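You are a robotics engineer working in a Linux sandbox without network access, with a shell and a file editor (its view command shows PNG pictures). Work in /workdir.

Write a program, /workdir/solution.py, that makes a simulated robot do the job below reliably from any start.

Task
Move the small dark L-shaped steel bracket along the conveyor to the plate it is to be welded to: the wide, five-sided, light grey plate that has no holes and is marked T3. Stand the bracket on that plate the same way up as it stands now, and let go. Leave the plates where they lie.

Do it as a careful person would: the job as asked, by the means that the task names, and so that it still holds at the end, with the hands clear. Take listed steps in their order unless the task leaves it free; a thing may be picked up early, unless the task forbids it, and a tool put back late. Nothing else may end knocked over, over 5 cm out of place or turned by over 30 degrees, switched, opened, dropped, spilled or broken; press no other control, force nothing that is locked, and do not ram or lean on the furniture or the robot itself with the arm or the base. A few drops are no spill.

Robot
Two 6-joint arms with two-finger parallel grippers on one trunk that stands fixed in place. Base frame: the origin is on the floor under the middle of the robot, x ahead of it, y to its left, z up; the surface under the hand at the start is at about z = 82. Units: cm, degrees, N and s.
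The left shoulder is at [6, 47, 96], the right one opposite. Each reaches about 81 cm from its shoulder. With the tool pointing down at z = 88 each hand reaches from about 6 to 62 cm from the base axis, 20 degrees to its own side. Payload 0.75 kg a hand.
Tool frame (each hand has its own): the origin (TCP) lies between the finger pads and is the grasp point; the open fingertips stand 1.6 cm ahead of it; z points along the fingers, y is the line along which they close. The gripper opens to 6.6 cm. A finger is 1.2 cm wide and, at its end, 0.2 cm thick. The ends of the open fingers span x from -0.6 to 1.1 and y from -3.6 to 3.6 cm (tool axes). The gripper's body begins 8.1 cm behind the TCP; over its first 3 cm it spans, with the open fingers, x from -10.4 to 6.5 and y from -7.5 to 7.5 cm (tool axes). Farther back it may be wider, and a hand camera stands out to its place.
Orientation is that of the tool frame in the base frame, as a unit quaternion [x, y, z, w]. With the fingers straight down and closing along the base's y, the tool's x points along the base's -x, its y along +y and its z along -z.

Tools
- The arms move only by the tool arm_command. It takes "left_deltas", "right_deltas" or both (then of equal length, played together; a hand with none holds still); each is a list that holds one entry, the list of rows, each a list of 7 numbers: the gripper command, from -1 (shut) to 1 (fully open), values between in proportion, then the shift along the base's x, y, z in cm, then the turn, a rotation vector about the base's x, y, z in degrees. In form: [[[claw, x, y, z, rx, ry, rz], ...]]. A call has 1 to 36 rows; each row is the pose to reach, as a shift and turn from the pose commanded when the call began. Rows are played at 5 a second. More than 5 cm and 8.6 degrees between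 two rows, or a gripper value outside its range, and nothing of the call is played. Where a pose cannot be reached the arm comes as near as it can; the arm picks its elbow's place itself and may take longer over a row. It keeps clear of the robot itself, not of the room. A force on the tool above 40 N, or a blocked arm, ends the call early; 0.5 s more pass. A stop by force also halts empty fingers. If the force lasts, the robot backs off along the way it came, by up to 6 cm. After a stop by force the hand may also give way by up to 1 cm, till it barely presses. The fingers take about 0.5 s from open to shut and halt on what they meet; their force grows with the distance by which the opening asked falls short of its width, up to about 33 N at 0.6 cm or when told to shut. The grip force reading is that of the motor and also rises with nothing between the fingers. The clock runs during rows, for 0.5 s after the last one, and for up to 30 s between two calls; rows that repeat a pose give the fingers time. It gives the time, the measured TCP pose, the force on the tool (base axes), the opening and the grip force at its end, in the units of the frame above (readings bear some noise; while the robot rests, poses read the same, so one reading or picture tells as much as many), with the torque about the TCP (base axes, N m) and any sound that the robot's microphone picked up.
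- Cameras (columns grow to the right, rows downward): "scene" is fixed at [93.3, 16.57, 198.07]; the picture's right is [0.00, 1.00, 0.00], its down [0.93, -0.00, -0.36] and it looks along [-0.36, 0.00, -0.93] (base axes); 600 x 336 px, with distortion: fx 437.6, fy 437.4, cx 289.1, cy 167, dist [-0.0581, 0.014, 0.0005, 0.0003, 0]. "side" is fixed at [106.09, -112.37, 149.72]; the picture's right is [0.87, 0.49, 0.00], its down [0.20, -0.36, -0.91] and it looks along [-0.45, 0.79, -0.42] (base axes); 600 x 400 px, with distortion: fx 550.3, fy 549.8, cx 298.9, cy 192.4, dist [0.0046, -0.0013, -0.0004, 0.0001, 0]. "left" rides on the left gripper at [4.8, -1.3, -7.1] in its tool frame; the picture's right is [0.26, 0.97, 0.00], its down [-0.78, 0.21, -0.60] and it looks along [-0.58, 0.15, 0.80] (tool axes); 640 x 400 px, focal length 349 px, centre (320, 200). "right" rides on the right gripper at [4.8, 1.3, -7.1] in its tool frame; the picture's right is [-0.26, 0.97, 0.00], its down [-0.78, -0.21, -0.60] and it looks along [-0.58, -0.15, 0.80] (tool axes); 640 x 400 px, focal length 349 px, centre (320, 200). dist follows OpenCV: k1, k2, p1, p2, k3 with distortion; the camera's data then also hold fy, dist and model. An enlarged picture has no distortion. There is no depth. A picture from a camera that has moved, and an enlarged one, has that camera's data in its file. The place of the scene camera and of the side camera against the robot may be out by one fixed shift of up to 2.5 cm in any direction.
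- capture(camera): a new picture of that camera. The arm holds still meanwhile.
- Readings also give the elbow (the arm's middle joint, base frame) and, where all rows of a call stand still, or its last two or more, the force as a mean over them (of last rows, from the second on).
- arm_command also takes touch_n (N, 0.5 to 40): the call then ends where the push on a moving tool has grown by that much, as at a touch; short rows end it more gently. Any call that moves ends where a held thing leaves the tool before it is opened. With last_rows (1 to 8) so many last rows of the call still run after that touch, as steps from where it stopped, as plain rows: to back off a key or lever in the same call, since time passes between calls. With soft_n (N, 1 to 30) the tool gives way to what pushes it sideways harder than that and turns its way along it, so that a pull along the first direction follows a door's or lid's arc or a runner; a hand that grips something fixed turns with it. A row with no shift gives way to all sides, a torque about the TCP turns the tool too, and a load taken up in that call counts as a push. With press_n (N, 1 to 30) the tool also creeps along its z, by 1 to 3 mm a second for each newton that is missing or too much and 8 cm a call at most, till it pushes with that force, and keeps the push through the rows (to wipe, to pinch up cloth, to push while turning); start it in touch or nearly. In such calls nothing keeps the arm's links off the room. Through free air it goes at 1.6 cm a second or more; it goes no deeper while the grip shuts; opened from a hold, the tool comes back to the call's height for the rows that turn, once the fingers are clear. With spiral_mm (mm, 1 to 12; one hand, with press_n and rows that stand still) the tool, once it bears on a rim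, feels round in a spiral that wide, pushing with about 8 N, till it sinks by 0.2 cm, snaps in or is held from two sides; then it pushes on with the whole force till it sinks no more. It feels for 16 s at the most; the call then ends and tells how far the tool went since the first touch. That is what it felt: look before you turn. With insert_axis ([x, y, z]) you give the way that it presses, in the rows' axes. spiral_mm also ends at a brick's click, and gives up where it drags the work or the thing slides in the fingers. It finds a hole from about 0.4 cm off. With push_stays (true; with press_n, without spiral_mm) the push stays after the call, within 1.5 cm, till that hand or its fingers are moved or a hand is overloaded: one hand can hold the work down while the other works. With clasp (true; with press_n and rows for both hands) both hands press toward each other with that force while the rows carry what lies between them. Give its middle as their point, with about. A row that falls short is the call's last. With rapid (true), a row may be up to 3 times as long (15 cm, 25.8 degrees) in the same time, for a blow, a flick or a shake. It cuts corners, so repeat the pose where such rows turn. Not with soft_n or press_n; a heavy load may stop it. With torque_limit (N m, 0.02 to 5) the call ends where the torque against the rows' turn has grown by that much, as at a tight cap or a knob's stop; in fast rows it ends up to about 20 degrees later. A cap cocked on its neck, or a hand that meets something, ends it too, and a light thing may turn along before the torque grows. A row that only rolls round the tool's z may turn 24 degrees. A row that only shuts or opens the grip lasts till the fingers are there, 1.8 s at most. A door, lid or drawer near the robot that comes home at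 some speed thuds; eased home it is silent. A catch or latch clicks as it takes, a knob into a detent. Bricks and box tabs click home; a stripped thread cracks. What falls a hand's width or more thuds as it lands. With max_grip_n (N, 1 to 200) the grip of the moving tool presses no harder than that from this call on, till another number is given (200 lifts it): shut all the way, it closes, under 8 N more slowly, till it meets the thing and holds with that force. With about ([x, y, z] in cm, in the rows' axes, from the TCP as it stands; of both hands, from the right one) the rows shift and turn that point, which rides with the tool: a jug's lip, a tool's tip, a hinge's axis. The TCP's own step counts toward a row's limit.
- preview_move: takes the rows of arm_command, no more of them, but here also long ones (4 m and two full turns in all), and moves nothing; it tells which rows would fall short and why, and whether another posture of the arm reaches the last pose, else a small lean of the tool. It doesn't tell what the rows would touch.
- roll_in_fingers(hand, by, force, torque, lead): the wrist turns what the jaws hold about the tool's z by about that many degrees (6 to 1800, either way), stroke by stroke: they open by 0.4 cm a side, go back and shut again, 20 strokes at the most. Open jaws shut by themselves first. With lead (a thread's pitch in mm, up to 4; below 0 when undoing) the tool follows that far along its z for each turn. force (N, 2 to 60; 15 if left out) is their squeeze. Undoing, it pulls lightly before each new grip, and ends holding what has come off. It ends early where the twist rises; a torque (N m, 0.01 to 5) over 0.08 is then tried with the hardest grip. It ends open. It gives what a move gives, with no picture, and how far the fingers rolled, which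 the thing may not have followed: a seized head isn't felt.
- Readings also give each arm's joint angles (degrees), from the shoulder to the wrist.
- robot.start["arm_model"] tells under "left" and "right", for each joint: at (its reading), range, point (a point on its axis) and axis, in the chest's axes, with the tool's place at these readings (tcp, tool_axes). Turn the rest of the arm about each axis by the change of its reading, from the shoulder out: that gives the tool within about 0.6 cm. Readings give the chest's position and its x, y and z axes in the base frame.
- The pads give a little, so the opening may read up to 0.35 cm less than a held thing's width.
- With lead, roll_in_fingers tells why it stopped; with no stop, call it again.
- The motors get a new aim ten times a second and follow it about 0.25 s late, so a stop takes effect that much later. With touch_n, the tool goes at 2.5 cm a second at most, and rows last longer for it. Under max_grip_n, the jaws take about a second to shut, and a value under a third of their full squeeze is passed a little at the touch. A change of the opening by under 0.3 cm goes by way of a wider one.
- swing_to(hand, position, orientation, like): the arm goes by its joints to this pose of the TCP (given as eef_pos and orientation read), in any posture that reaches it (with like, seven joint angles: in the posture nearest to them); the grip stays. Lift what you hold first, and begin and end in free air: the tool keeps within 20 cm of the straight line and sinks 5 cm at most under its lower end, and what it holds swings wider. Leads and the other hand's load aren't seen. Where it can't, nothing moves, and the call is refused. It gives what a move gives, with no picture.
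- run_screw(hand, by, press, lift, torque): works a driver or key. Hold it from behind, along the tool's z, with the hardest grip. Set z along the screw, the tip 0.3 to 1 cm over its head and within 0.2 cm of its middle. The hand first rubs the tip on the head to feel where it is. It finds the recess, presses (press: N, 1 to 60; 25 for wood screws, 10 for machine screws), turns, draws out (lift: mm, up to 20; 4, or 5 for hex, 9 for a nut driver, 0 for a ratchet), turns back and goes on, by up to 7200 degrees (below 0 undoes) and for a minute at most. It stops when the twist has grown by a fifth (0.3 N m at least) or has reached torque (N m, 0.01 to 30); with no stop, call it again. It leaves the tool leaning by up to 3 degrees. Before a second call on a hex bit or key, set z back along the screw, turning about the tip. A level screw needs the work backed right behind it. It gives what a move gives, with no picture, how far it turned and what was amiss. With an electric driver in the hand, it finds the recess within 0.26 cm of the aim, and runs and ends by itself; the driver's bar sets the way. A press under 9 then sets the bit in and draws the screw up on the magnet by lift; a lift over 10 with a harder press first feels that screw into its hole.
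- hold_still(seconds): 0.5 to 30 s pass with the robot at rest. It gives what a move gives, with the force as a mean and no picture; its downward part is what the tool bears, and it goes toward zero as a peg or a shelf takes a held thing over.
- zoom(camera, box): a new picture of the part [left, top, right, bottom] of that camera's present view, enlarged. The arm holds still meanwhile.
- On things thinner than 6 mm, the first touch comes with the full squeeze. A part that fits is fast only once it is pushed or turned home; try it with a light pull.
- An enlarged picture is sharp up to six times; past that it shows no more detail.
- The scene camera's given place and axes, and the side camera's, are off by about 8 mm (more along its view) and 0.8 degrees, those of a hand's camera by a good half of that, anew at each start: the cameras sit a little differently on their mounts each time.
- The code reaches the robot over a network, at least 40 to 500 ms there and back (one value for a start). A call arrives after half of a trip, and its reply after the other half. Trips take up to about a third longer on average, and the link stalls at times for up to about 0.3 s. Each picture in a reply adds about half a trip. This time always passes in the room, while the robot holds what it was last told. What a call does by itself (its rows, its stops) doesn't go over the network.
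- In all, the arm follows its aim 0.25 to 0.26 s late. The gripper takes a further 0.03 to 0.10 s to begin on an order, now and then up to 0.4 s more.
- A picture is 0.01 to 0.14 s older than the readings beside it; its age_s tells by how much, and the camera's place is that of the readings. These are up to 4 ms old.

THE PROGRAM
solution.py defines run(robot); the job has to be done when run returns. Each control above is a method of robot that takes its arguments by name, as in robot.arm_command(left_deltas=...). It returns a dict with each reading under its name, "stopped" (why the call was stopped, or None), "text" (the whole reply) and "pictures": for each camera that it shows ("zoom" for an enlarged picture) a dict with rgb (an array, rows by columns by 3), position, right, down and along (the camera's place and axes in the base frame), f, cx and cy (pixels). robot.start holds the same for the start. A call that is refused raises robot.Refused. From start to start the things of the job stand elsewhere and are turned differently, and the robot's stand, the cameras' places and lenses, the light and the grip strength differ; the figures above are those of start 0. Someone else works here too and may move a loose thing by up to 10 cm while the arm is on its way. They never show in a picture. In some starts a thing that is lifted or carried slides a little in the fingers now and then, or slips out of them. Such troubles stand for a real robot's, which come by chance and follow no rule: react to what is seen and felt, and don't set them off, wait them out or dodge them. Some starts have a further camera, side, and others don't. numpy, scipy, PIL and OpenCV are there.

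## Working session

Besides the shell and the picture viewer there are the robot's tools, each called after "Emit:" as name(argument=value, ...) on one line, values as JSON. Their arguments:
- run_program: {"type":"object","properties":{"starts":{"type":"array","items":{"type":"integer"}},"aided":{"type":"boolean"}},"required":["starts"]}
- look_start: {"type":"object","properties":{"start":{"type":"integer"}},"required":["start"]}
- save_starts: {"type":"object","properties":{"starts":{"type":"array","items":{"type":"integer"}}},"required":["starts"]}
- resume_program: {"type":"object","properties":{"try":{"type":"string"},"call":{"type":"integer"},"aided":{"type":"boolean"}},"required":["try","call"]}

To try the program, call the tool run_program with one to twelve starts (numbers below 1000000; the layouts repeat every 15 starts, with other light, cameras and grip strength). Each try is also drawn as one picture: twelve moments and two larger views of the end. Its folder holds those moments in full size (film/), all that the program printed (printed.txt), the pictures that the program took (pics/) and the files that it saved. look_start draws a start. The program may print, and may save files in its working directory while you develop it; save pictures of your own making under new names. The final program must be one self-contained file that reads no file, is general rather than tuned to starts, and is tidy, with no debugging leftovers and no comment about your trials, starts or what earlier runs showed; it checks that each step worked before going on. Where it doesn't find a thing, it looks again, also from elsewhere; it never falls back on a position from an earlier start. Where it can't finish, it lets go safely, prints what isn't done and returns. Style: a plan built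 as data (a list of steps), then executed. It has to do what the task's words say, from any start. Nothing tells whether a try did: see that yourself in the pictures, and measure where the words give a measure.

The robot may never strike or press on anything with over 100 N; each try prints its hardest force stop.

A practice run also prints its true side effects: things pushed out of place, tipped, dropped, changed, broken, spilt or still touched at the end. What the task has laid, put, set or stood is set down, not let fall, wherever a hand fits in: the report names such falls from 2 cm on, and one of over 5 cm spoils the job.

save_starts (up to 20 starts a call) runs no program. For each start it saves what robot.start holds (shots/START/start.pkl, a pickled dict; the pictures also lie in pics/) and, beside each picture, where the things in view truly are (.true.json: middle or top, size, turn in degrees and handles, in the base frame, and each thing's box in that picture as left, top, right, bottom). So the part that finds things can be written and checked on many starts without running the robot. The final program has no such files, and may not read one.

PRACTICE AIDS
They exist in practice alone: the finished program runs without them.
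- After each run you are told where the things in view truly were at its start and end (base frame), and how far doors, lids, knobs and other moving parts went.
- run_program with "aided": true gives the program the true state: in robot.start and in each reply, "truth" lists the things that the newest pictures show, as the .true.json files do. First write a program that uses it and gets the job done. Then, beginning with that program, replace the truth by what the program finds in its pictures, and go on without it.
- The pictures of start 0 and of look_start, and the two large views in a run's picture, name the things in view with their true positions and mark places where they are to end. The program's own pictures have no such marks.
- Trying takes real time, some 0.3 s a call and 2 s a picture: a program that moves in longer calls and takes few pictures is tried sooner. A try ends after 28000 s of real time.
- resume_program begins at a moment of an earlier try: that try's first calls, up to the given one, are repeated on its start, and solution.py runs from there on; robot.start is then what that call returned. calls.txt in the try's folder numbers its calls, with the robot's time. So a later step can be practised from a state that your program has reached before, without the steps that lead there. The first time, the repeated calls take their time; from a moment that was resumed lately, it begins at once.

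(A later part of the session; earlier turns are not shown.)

View /workdir/my/sc0.png

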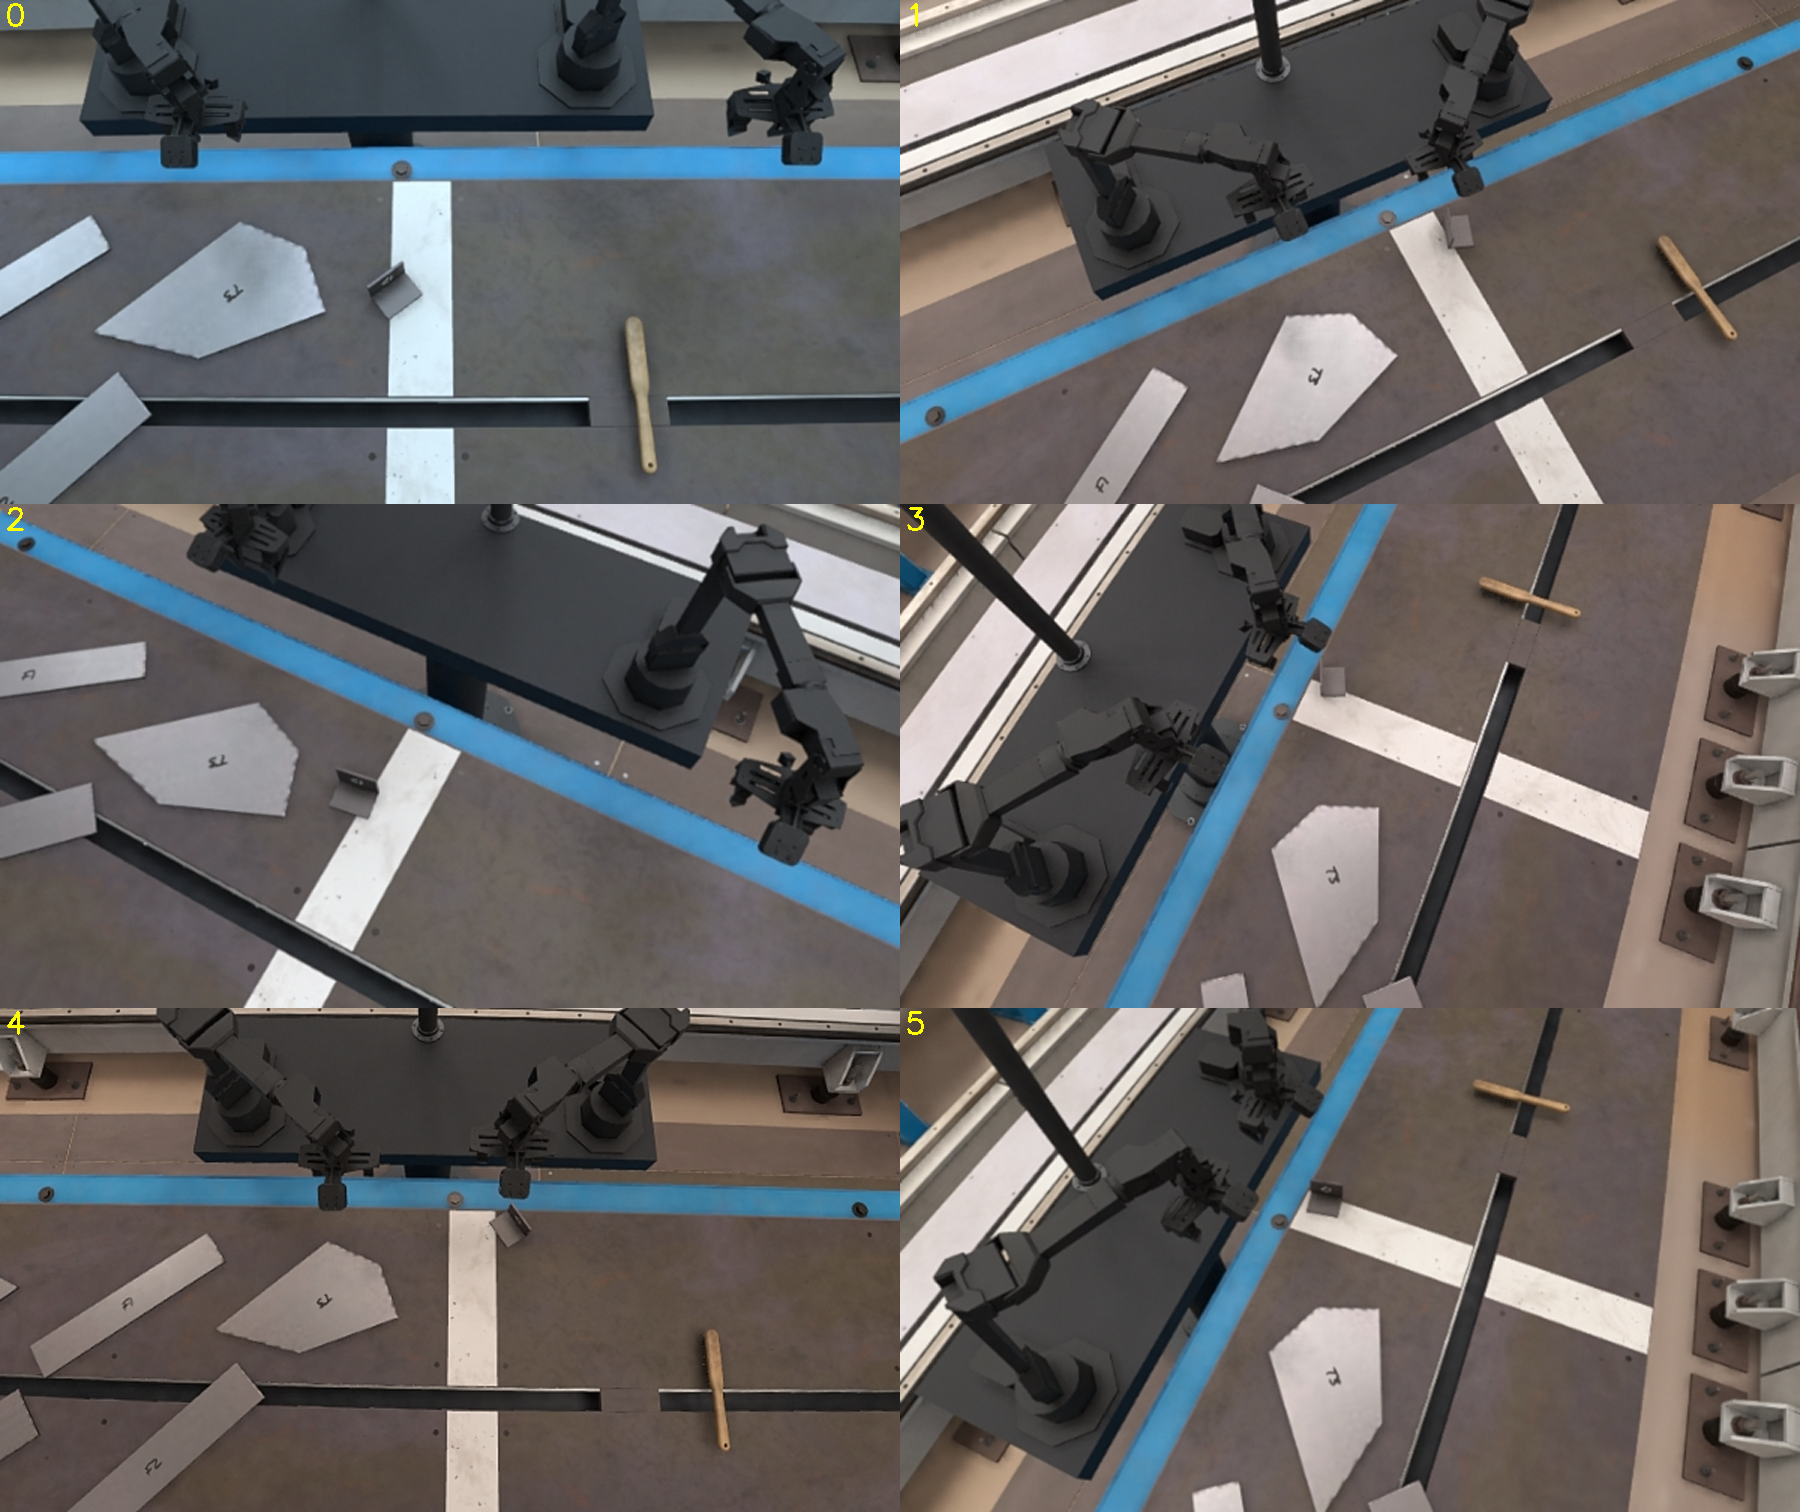

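View /workdir/my/sc1.png

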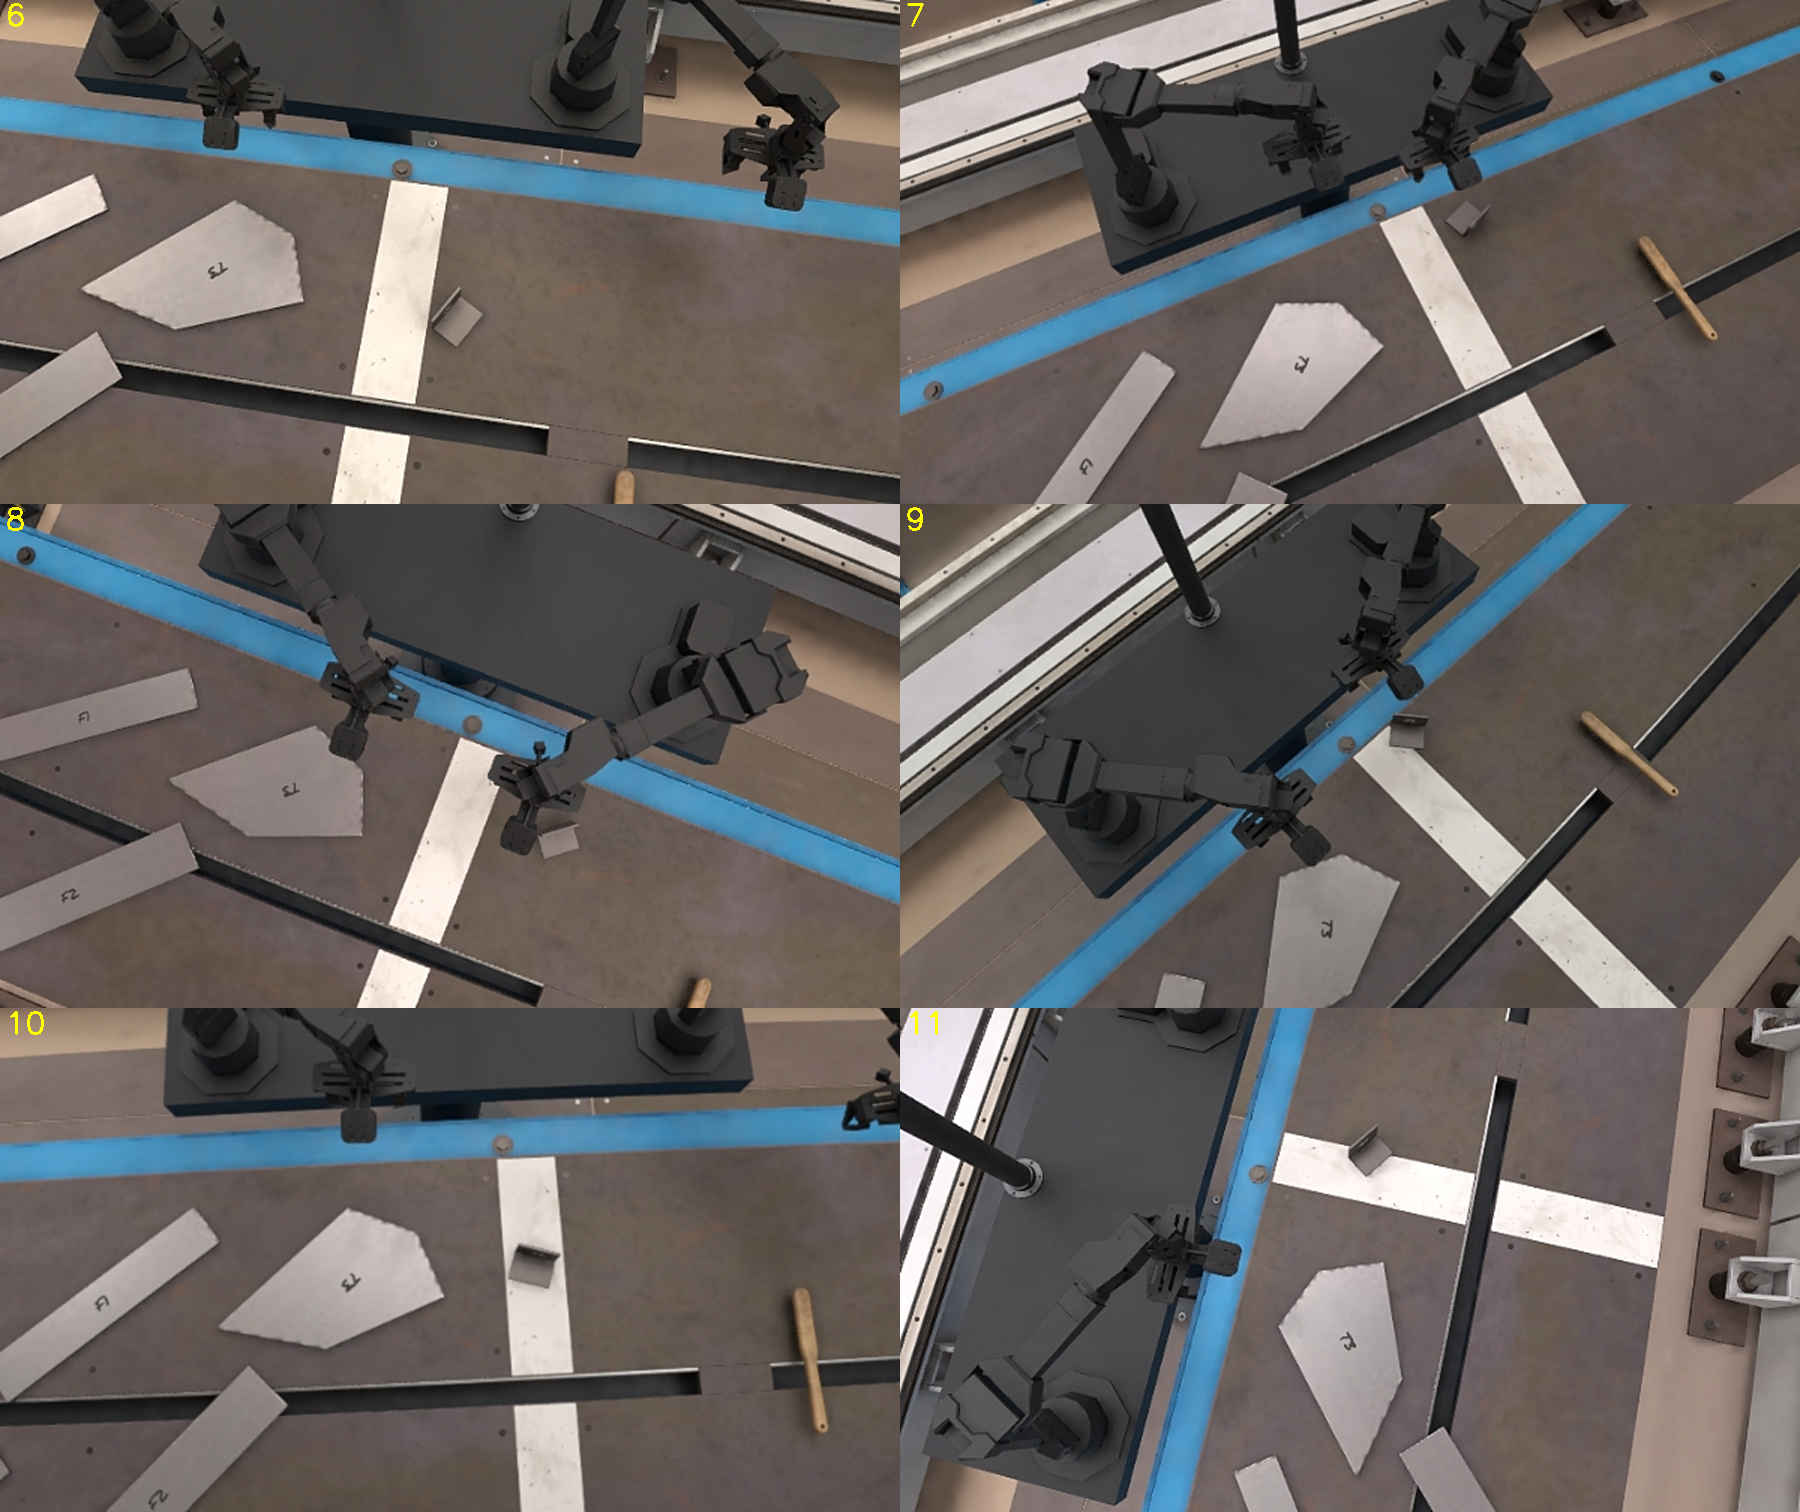

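View /workdir/my/sc2.png

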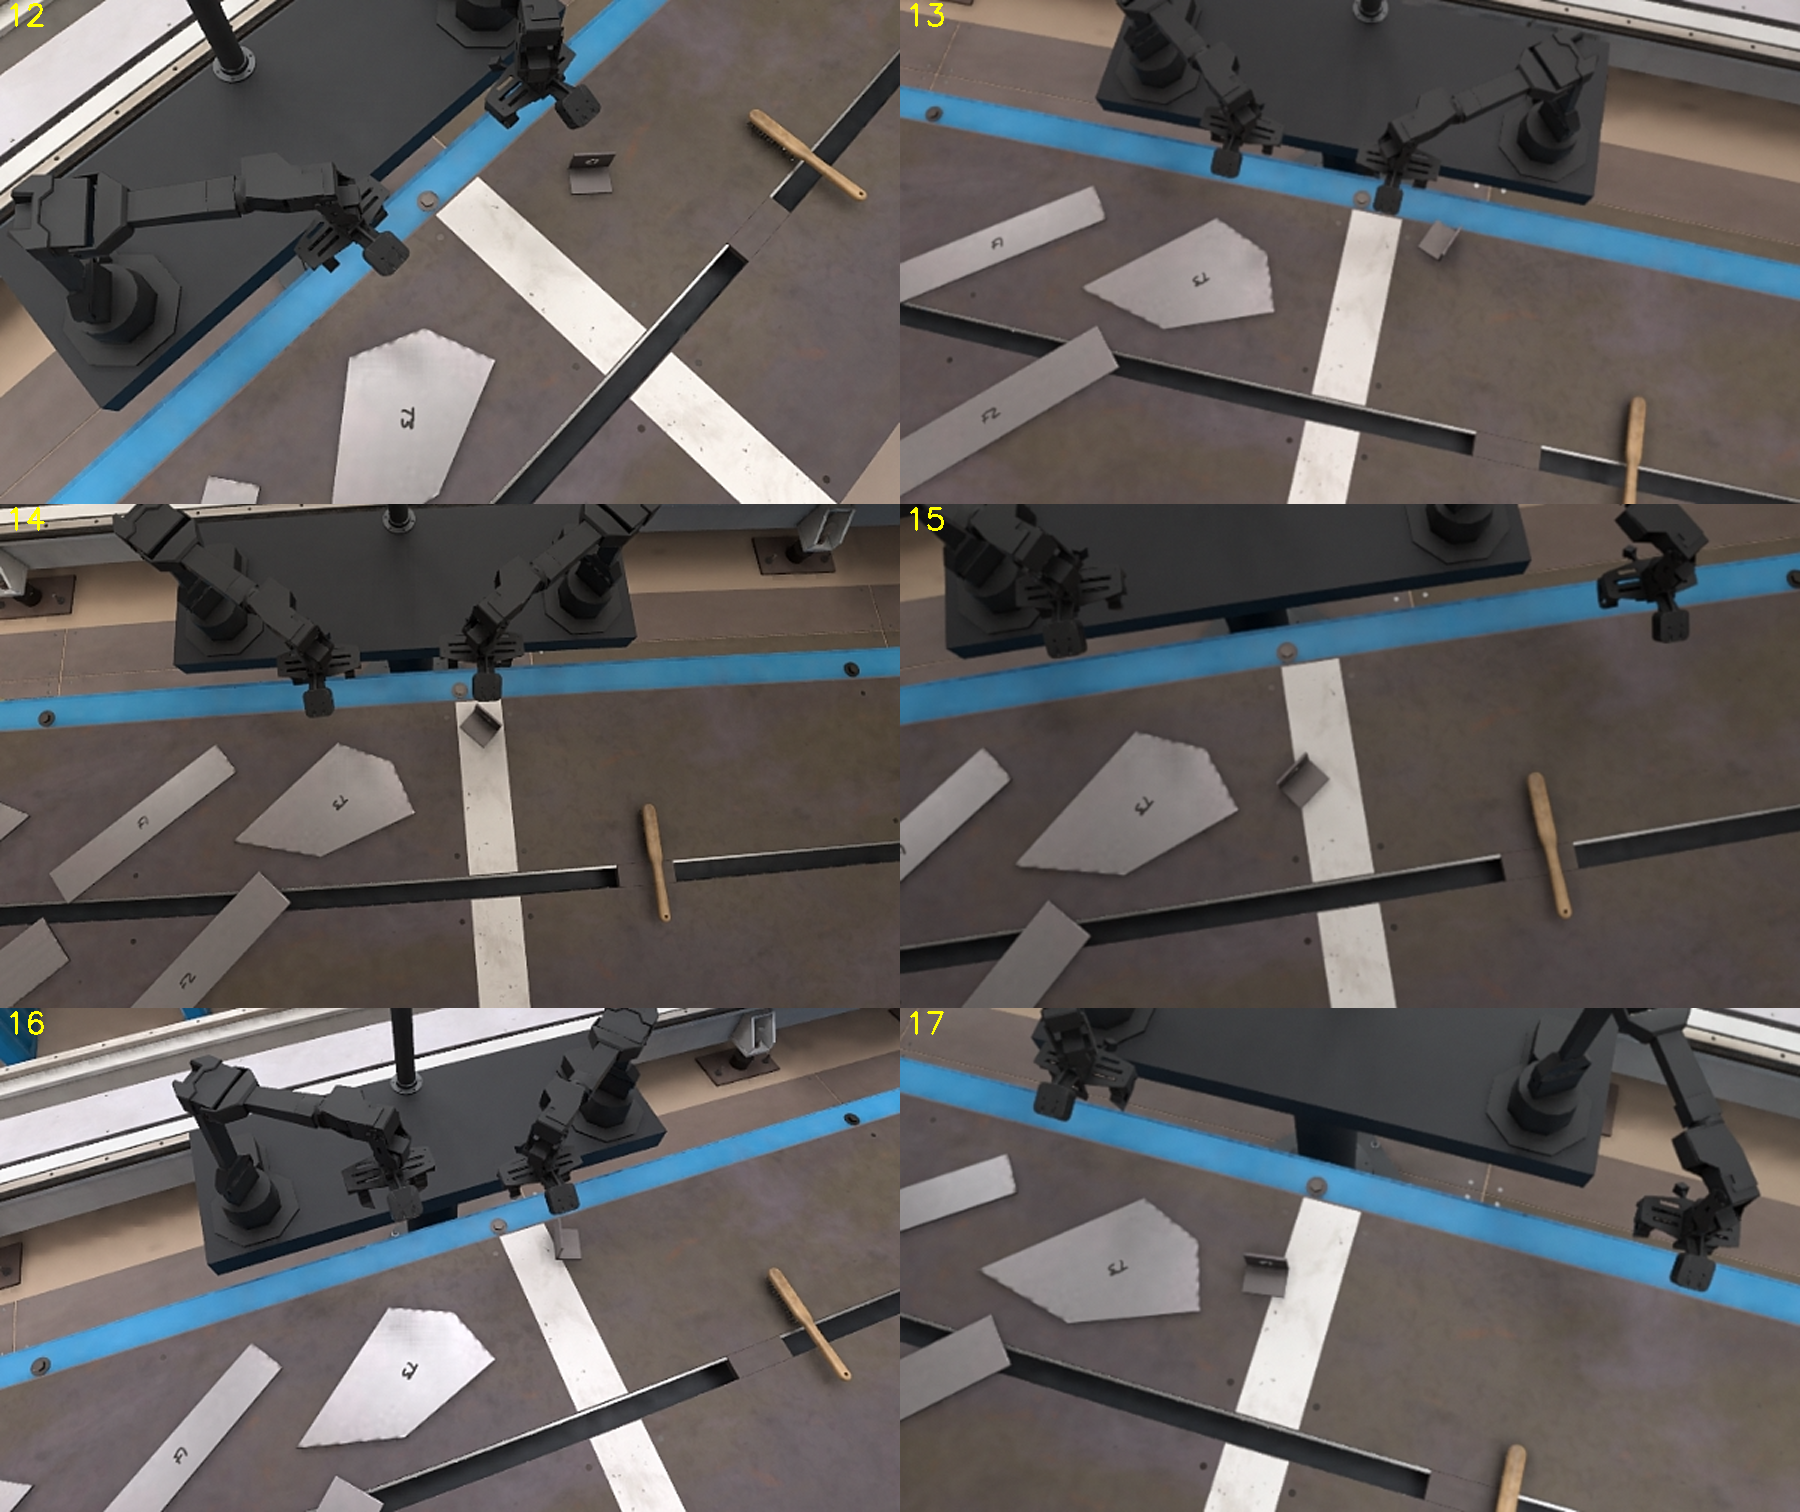

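```bash
cd /workdir; cat > solution.py <<'E'
import numpy as np, pickle, time
def run(robot):
    s=robot.start
    print(s['truth'])
    print([m for m in dir(robot) if not m.startswith('_')])
    out=[]
    for cam in ('scene','side'):
        p=s['pictures'][cam]
        tr=s['truth']
        th=tr['things'] if isinstance(tr,dict) and 'things' in tr else tr
        c=np.array([t for t in th if t['name']=='angle cleat'][0]['centre'])
        d=c-p['position']; z=d@p['along']
        u=p['cx']+p['f']*(d@p['right'])/z; v=p['cy']+p['f']*(d@p['down'])/z
        for w,h in ((50,28),(40,40)):
            r=robot.zoom(camera=cam,box=[int(u-w),int(v-h),int(u+w),int(v+h)])
            print(r['text']); print({k:(v.shape if k=='rgb' else v) for k,v in r['pictures']['zoom'].items()}, list(r))
            out.append(r)
    r=robot.zoom(camera='left',box=[0,0,640,400]);print(r['text']);print({k:(v.shape if k=='rgb' else v) for k,v in r['pictures']['zoom'].items()})
    r=robot.preview_move(left_deltas=[[[1,20,-60,-20,0,0,0]]]);print(r)
    r=robot.arm_command(left_deltas=[[[-1,0,0,0,0,0,0]]*3]);print(r['text'],list(r['pictures']))
    r=robot.capture(camera='left');print(r['text'])
    r=robot.arm_command(left_deltas=[[[0,0,0,0,0,0,0]]*3]);print(r['text'],list(r['pictures']))
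    r=robot.capture(camera='left')
E
```

```text
(no output)
```

Emit:
run_program(starts=[0], aided=true)

```text
start 0: the program ran to its end; ended at 7 s after 10 calls; force stops 0; side effects: none; picture: runs/002_start0/film.png
truly, at the start (base frame, cm): angle cleat middle [56.0, 7.6, 85.0], turned 38.0 degrees; corner tab plate middle [59.7, -25.5, 82.3], turned -49.0 degrees; wire brush middle [74.5, 50.5, 84.0], turned 180.0 degrees
truly, at the end (base frame, cm): angle cleat middle [56.0, 7.6, 85.0], turned 38.0 degrees; corner tab plate middle [59.7, -25.5, 82.3], turned -49.0 degrees; wire brush middle [74.5, 50.5, 84.0], turned 180.0 degrees
l turned by [-21.0, -21.0, 1.0] degrees about the base axes)', 'left hand would fall short': 'row 1 (row 1: the arm is stretched; short by 7.0 cm and 0.0 degrees; no clear posture reaches the last pose from here; it does with the tool turned by [-21.0, -21.0, 1.0] degrees about the base axes)', 'truth': [{'name': 'angle cleat', 'centre': [56.0, 7.6, 85.0], 'size': [6.0, 8.0, 6.0], 'yaw': 38.0, 'tilt': 0, 'foot_top_z': [82.0, 88.0]}, {'name': 'corner tab plate', 'centre': [59.7, -25.5, 82.3], 'size': [40.4, 25.6, 0.6], 'yaw': -49.0, 'tilt': 0, 'foot_top_z': [82.0, 82.6]}, {'name': 'wire brush', 'centre': [74.5, 50.5, 84.0], 'size': [26.6, 3.0, 4.0], 'yaw': 180.0, 'tilt': 0, 'foot_top_z': [82.0, 86.0], 'handles': [[82.1, 50.5, 85.3]]}], 'pictures': {}}
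clock: 4.5
left_eef_pos: [36.41, 67.2, 107.71]
left_orientation: [-0.001, 1.0, -0.011, -0.015]
left_contact_force: [0.8, 0.4, 0.8]
left_mean force: [0.91, 0.14, 0.92]
left_wrist_torque: [-0.04, 0.17, 0.0]
left_gripper_width: 0.0
left_finger_force: 25.8
left_joint angles: [-33.6, 2.7, 0.0, 83.6, 0.1, 96.1, -33.6]
left_elbow: [12.1, 51.05, 125.94]
right_eef_pos: [36.01, -21.25, 105.56]
right_orientation: [-0.001, 1.0, -0.003, -0.004]
right_contact_force: [3.9, 3.3, 3.8]
right_mean force: [4.14, 3.92, 3.61]
right_wrist_torque: [-0.23, 0.15, -0.03]
right_gripper_width: 6.61
right_finger_force: 0.0
right_joint angles: [40.6, 7.4, 0.0, 81.6, 0.0, 91.7, 40.4]
right_elbow: [13.55, -40.8, 124.97]
left joints allow a turn about the tool's z of: [140.0, -200.0]
chest position: [-0.01, 0.0, 96.0]
chest axes: [[1.0, 0.0, 0.0], [0.0, 1.0, 0.0], [0.0, 0.0, 1.0]] []
taken
clock: 6.6
left_eef_pos: [36.42, 67.19, 107.71]
left_orientation: [-0.001, 1.0, -0.012, -0.015]
left_contact_force: [-3.0, -2.5, -3.0]
left_mean force: [-2.02, -1.87, -2.3]
left_wrist_torque: [0.15, -0.12, 0.03]
left_gripper_width: 3.32
left_finger_force: 0.0
left_joint angles: [-33.6, 2.7, 0.0, 83.5, 0.1, 96.1, -33.6]
left_elbow: [12.1, 51.05, 125.94]
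right_eef_pos: [36.01, -21.27, 105.54]
right_orientation: [-0.001, 1.0, -0.003, -0.004]
right_contact_force: [3.1, 2.8, 3.1]
right_mean force: [3.64, 3.07, 3.13]
right_wrist_torque: [-0.15, 0.13, -0.01]
right_gripper_width: 6.61
right_finger_force: 0.1
right_joint angles: [40.6, 7.4, 0.0, 81.6, 0.0, 91.7, 40.4]
right_elbow: [13.55, -40.8, 124.97]
left joints allow a turn about the tool's z of: [140.0, -200.0]
chest position: [-0.01, 0.0, 96.0]
chest axes: [[1.0, 0.0, 0.0], [0.0, 1.0, 0.0], [0.0, 0.0, 1.0]] []
```

```bash
cd /workdir/runs/002_start0; ls . pics film; cat calls.txt | cut -c1-200; head -c 5000 printed.txt
```

```text
.:
calls.txt
film
film.png
pics
printed.txt
solution.py

film:
00_0s.png
01_0s.png
02_0s.png
03_7s.png
04_7s.png
05_7s.png
06_7s.png
07_7s.png
08_7s.png
09_7s.png
10_7s.png
11_7s.png

pics:
000_left.json
000_left.png
000_right.json
000_right.png
000_scene.json
000_scene.png
000_side.json
000_side.png
001_zoom.json
001_zoom.png
002_zoom.json
002_zoom.png
003_zoom.json
003_zoom.png
004_zoom.json
004_zoom.png
005_zoom.json
005_zoom.png
008_left.json
008_left.png
011_left.json
011_left.png
1 0.2 s zoom
2 0.7 s zoom
3 1.2 s zoom
4 1.6 s zoom
5 2.2 s zoom
6 2.6 s preview_move
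7 4.5 s arm_command
8 4.8 s capture
9 6.6 s arm_command
10 6.9 s capture
[{'name': 'angle cleat', 'centre': [56.0, 7.6, 85.0], 'size': [6.0, 8.0, 6.0], 'yaw': 38.0, 'tilt': 0, 'foot_top_z': [82.0, 88.0]}, {'name': 'corner tab plate', 'centre': [59.7, -25.5, 82.3], 'size': [40.4, 25.6, 0.6], 'yaw': -49.0, 'tilt': 0, 'foot_top_z': [82.0, 82.6]}, {'name': 'wire brush', 'centre': [74.5, 50.5, 84.0], 'size': [26.6, 3.0, 4.0], 'yaw': 180.0, 'tilt': 0, 'foot_top_z': [82.0, 86.0], 'handles': [[82.1, 50.5, 85.3]]}]
['Refused', 'start']
5.91 times; it has an f, cx and cy of its own
{'position': array([ 93.3 ,  16.57, 198.07]), 'right': array([0.0021, 1.    , 0.    ]), 'down': array([ 0.9311, -0.0019, -0.3647]), 'along': array([-3.647e-01,  8.000e-04, -9.311e-01]), 'f': 2586.5, 'cx': 502.2, 'cy': 23.4, 'age_s': 0.026, 'rgb': (332, 600, 3)} ['stopped', 'text', '5.91 times; it has an f, cx and cy of its own', 'truth', 'pictures']
4.14 times; it has an f, cx and cy of its own
{'position': array([ 93.3 ,  16.57, 198.07]), 'right': array([0.0021, 1.    , 0.    ]), 'down': array([ 0.9311, -0.0019, -0.3647]), 'along': array([-3.647e-01,  8.000e-04, -9.311e-01]), 'f': 1810.8, 'cx': 441.5, 'cy': 66.1, 'age_s': 0.017, 'rgb': (332, 600, 3)} ['stopped', 'text', '4.14 times; it has an f, cx and cy of its own', 'truth', 'pictures']
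6.00 times; it has an f, cx and cy of its own
{'position': array([ 106.09, -112.37,  149.72]), 'right': array([0.8714, 0.4906, 0.    ]), 'down': array([ 0.2045, -0.3632, -0.909 ]), 'along': array([-0.446 ,  0.7921, -0.4168]), 'f': 3303.4, 'cx': -42.9, 'cy': 86.1, 'age_s': 0.025, 'rgb': (396, 600, 3)} ['stopped', 'text', '6.00 times; it has an f, cx and cy of its own', 'truth', 'pictures']
4.94 times; it has an f, cx and cy of its own
{'position': array([ 106.09, -112.37,  149.72]), 'right': array([0.8714, 0.4906, 0.    ]), 'down': array([ 0.2045, -0.3632, -0.909 ]), 'along': array([-0.446 ,  0.7921, -0.4168]), 'f': 2720.7, 'cx': 17.5, 'cy': 105.8, 'age_s': 0.029, 'rgb': (396, 600, 3)} ['stopped', 'text', '4.94 times; it has an f, cx and cy of its own', 'truth', 'pictures']
1.00 times; it has an f, cx and cy of its own
{'position': array([ 31.72,  66.15, 115.01]), 'right': array([-0.2572,  0.9663, -0.0116]), 'down': array([0.7944, 0.2182, 0.5669]), 'along': array([ 0.5503,  0.1365, -0.8238]), 'f': 348.9, 'cx': 320.0, 'cy': 200.0, 'age_s': 0.021, 'rgb': (400, 640, 3)}
{'stopped': None, 'text': 'left hand would fall short: row 1 (row 1: the arm is stretched; short by 7.0 cm and 0.0 degrees; no clear posture reaches the last pose from here; it does with the tool turned by [-21.0, -21.0, 1.0] degrees about the base axes)', 'left hand would fall short': 'row 1 (row 1: the arm is stretched; short by 7.0 cm and 0.0 degrees; no clear posture reaches the last pose from here; it does with the tool turned by [-21.0, -21.0, 1.0] degrees about the base axes)', 'truth': [{'name': 'angle cleat', 'centre': [56.0, 7.6, 85.0], 'size': [6.0, 8.0, 6.0], 'yaw': 38.0, 'tilt': 0, 'foot_top_z': [82.0, 88.0]}, {'name': 'corner tab plate', 'centre': [59.7, -25.5, 82.3], 'size': [40.4, 25.6, 0.6],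 'yaw': -49.0, 'tilt': 0, 'foot_top_z': [82.0, 82.6]}, {'name': 'wire brush', 'centre': [74.5, 50.5, 84.0], 'size': [26.6, 3.0, 4.0], 'yaw': 180.0, 'tilt': 0, 'foot_top_z': [82.0, 86.0], 'handles': [[82.1, 50.5, 85.3]]}], 'pictures': {}}
clock: 4.5
left_eef_pos: [36.41, 67.2, 107.71]
left_orientation: [-0.001, 1.0, -0.011, -0.015]
left_contact_force: [0.8, 0.4, 0.8]
left_mean force: [0.91, 0.14, 0.92]
left_wrist_torque: [-0.04, 0.17, 0.0]
left_gripper_width: 0.0
left_finger_force: 25.8
left_joint angles: [-33.6, 2.7, 0.0, 83.6, 0.1, 96.1, -33.6]
left_elbow: [12.1, 51.05, 125.94]
right_eef_pos: [36.01, -21.25, 105.56]
right_orientation: [-0.001, 1.0, -0.003, -0.004]
right_contact_force: [3.9, 3.3, 3.8]
right_mean force: [4.14, 3.92, 3.61]
right_wrist_torque: [-0.23, 0.15, -0.03]
right_gripper_width: 6.61
right_finger_force: 0.0
right_joint angles: [40.6, 7.4, 0.0, 81.6, 0.0, 91.7, 40.4]
right_elbow: [13.55, -40.8, 124.97]
left joints allow a turn about the tool's z of: [140.0, -200.0]
chest position: [-0.01, 0.0, 96.0]
chest axes: [[1.0, 0.0, 0.0], [0.0, 1.0, 0.0], [0.0, 0.0, 1.0]] []
taken
clock: 6.6
left_eef_pos: [36.42, 67.19, 107.71]
left_orientation: [-0.001, 1.0, -0.012, -0.015]
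left_contact_force: [-3.0, -2.5, -3.0]
left_mean force: [-2.02, -1.87, -2.3]
left_wrist_torque: [0.15, -0.12, 0.03]
left_gripper_width: 3.32
left_finger_force: 0.0
left_joint angles: [-33.6, 2.7, 0.0, 83.5, 0.1, 96.1, -33.6]
left_elbow: [12.1, 51.05, 125.94]
right_eef_pos: [36.01, -21.27, 105.54]
right_orientation: [-0.001, 1.0, -0.003, -0.004]
right_contact_force: [3.1, 2.8, 3.1]
right_mean force: [3.64, 3.07, 3.13]
right_wrist_torque: [-0.15, 0.13, -0.01]
right_gripper_width: 6.61
right_finger_force: 0.1
right_joint angles: [40.6, 7.4, 0.0, 81.6, 0.0, 91.7, 40.4]
right_elbow: [13.55, -40.8, 124.97]
left joints allow a turn about the tool's z of: [140.0, -200.0]
chest position: [-0.01, 0.0, 96.0]
chest axes: [[1.0, 0.0, 0.0], [0.0
```

```bash
cd /workdir; cat > my/mont.py <<'E'
import sys,cv2,numpy as np
def mont(ims,cols,out,w=None):
    ims=[cv2.imread(i) if isinstance(i,str) else i for i in ims]
    if w: ims=[cv2.resize(i,(w,int(i.shape[0]*w/i.shape[1])),interpolation=cv2.INTER_AREA) for i in ims]
    H=max(i.shape[0] for i in ims);W=max(i.shape[1] for i in ims)
    R=(len(ims)+cols-1)//cols
    o=np.zeros((R*H,cols*W,3),np.uint8)
    for k,i in enumerate(ims): o[k//cols*H:k//cols*H+i.shape[0],k%cols*W:k%cols*W+i.shape[1]]=i
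    cv2.imwrite(out,o)
if __name__=='__main__':
    mont(sys.argv[4:],int(sys.argv[2]),sys.argv[1],int(sys.argv[3]))
E
P=runs/002_start0/pics; python3 my/mont.py my/a.png 2 0 $P/001_zoom.png $P/003_zoom.png $P/008_left.png $P/011_left.png
```

```text
(no output)
```

View /workdir/my/a.png

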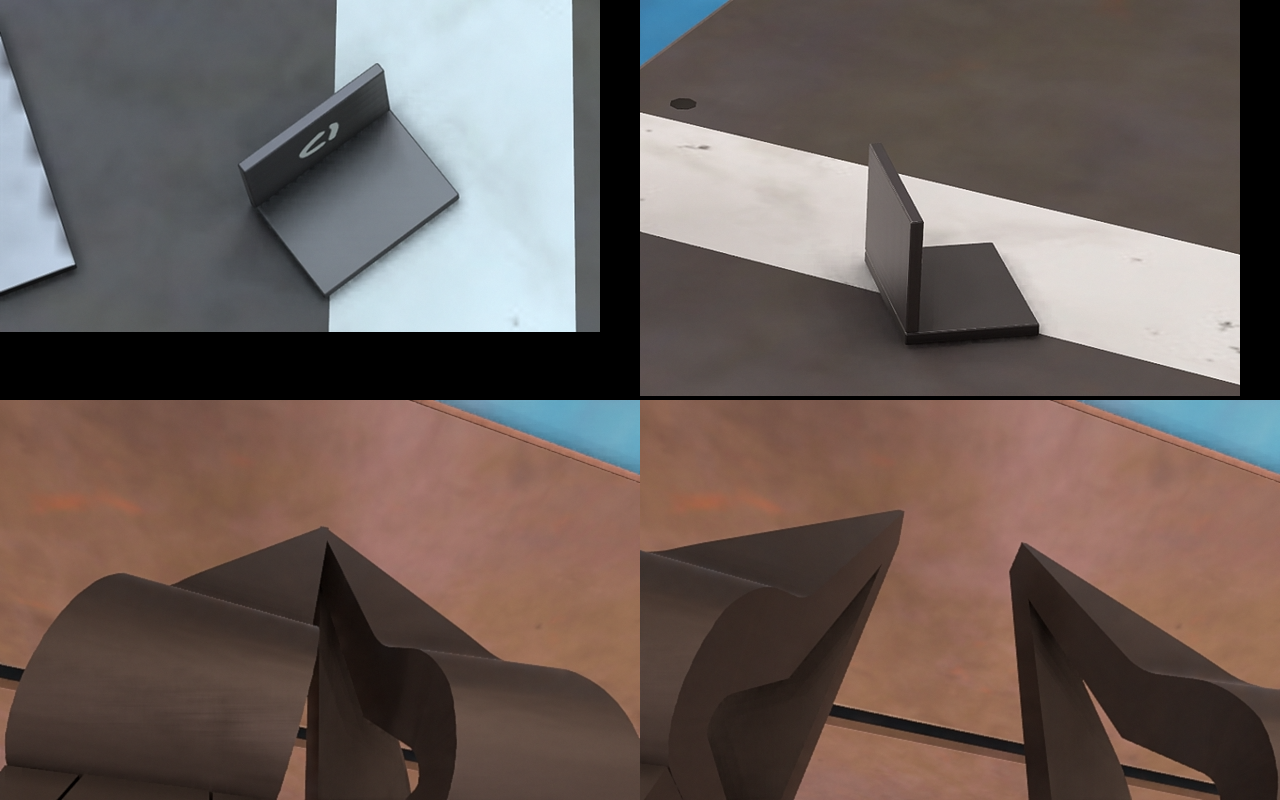

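```bash
cd /workdir; cat > solution.py <<'E'
import numpy as np, pickle, time
from scipy.spatial.transform import Rotation as Rot
Z0=82.0
def pose(p=(0,0,0),R=None):
    T=np.eye(4);T[:3,3]=p
    if R is not None:T[:3,:3]=R
    return T
def rot(ax,d): return Rot.from_euler(ax,d,degrees=True).as_matrix()
def standing(x,y,yaw,z=Z0): return pose((x,y,z),rot('z',yaw))
def grasp(flip,tilt,lean=0):
    R=np.array([[0,1,0],[1,0,0],[0,0,-1.]])
    return pose((-2.7,0,3.7),rot('y',lean)@rot('x',tilt)@rot('z',180*flip)@R)
LOG=[]
class Arm:
    def __init__(s,robot,name):
        s.robot=robot;s.name=name;s.r=robot.start;s.claw=1
        s.sh=np.array([6,47 if name=='left' else -47,96.])
    @property
    def T(s): return pose(s.r[s.name+'_eef_pos'],Rot.from_quat(s.r[s.name+'_orientation']).as_matrix())
    def cost(s,T):
        w=T[...,:3,3]-20*T[...,:3,2]-s.sh
        d=np.linalg.norm(w,axis=-1)
        az=np.arctan2(w[...,1],w[...,0]); ya=np.arctan2(-T[...,0,1],T[...,1,1])
        rel=np.abs(np.degrees((ya-az+np.pi)%(2*np.pi)-np.pi))
        return np.where((d>59)|(rel>125),1e6,0)+np.maximum(d-53,0)**2*1.0+rel*0.05
    def send(s,rows,tag='',**kw):
        s.r=s.robot.arm_command(**{s.name+'_deltas':[rows]},**kw)
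        r=s.r;n=s.name
        print(f"{tag:10s} t={r['clock']} d={np.round(rows[-1][1:4],2)} pos={r[n+'_eef_pos']} F={r[n+'_contact_force']} mF={r.get(n+'_mean force')} w={r[n+'_gripper_width']} gf={r[n+'_finger_force']} stop={r['stopped']}",{k:v for k,v in r.items() if not k.startswith(('left','right','chest')) and k not in('clock','stopped','text','truth','pictures')})
        return r
    def move(s,T,tag='',step=3.0,**kw):
        C=s.T; d=T[:3,3]-C[:3,3]; rv=Rot.from_matrix(T[:3,:3]@C[:3,:3].T).as_rotvec(degrees=True)
        n=int(np.clip(np.ceil(max(np.linalg.norm(d)/step,np.linalg.norm(rv)/5.3)),2,34))
        f=(1-np.cos(np.pi*np.arange(1,n+1)/n))/2
        f=list(f)+[1,1]
        s.send([[s.claw,*map(float,d*k),*map(float,rv*k)] for k in f],tag,**kw)
        C=s.T
        print('           err',np.round(C[:3,3]-T[:3,3],2),np.round(Rot.from_matrix(C[:3,:3]@T[:3,:3].T).as_rotvec(degrees=True),1),s.r[s.name+'_joint angles'])
    def grip(s,c):
        s.claw=c; s.send([[c,0,0,0,0,0,0]]*3,'grip')
def truth(robot,name):
    r=robot.capture(camera='scene')
    t=[t for t in r['truth'] if t['name']==name]
    print('   truth',t and (t[0]['centre'],t[0]['yaw'],t[0]['tilt']))
    return t[0] if t else None
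def shot(robot,a,tag):
    r=robot.capture(camera=a.name)
    t=[t for t in r['truth'] if t['name']=='angle cleat']
    print('   truth',t and (t[0]['centre'],t[0]['yaw'],t[0]['tilt']))
    LOG.append(dict(tag=tag,arm=a.name,T=a.T,pic=r['pictures'][a.name],truth=t))
    return t[0] if t else None
def up(T,h): return pose((0,0,h))@T
def run(robot):
    try: job(robot)
    finally: pickle.dump(LOG,open('log.pkl','wb'))
def job(robot):
    L,R=Arm(robot,'left'),Arm(robot,'right')
    down=np.diag([-1.,1,-1])
    L.move(pose((30,55,106),down),'park');R.move(pose((30,-55,106),down),'park')
    p=robot.capture(camera='scene');tr=p['truth'];p=p['pictures']['scene']
    LOG.append(dict(tag='scene',pic=p,truth=tr))
    for k in range(4):
        b=truth(robot,'angle cleat');B=standing(*b['centre'][:2],b['yaw'])
        d=np.array(b['centre'])-p['position']; z=d@p['along']
        u=p['cx']+p['f']*(d@p['right'])/z; v=p['cy']+p['f']*(d@p['down'])/z
        r=robot.zoom(camera='scene',box=[int(u-62),int(v-35),int(u+62),int(v+35)])
        LOG.append(dict(tag='zoom',pic=r['pictures']['zoom'],truth=[b]))
        pl=[t for t in r['truth']+tr if t['name']=='corner tab plate'][0]['centre']
        if np.hypot(*(np.array(pl[:2])-b['centre'][:2]))<4: break
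        Gs=[(grasp(f,t,l),grasp(f,t),(t/10)**2+(l/3)**2,(f,t,l)) for f in (0,1) for t in range(-40,41,10) for l in range(-30,31,5)]
        cr=[R.cost(B@g[0])+g[2] for g in Gs]
        if min(cr)<35:
            a=R; P=np.array([standing(pl[0],pl[1],y,Z0+.6) for y in range(0,360,10)]); pc=np.zeros(len(P))
        else:
            a=L; P=np.array([standing(pl[0]-18,2,y) for y in range(0,360,10)])
            pc=np.min([R.cost(P@g[0])+g[2] for g in Gs],axis=0)
        tot=np.array([a.cost(B@g[0])+g[2]+a.cost(P@g[1])+pc for g in Gs])
        i,j=np.unravel_index(tot.argmin(),tot.shape)
        G,H,_,desc=Gs[i];P=P[j]
        print('PLAN',a.name,desc,j*10,tot.min())
        T=B@G
        look=up(T@pose((5,0,0)),10)
        a.move(up(look,5),'far',step=3.1);shot(robot,a,'far')
        a.move(look,'look');b=shot(robot,a,'look') or truth(robot,'angle cleat')
        B=standing(*b['centre'][:2],b['yaw']);T=B@G
        a.move(up(T@pose((2,0,0)),6),'near');shot(robot,a,'near')
        a.move(T,'down',step=1);a.move(T,'down2');shot(robot,a,'at')
        a.grip(-1);shot(robot,a,'shut')
        z=a.T[2,3]
        a.move(up(a.T,3.5),'lift',step=1);shot(robot,a,'lift')
        a.move(up(P@H,3),'carry',step=2);shot(robot,a,'carry')
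        a.move(up(P@H,2),'carry2',step=2)
        for k in range(8):
            a.send([[a.claw,0,0,-.5,0,0,0]]*3,'lower');
            if k in (3,7): shot(robot,a,'lower')
        a.grip(0);shot(robot,a,'open')
        a.claw=1
        a.move(up(a.T,10),'up',step=1.5);shot(robot,a,'up')
        a.move(pose((30,55*(1 if a is L else -1),106),down),'park')
E
```

```text
(no output)
```

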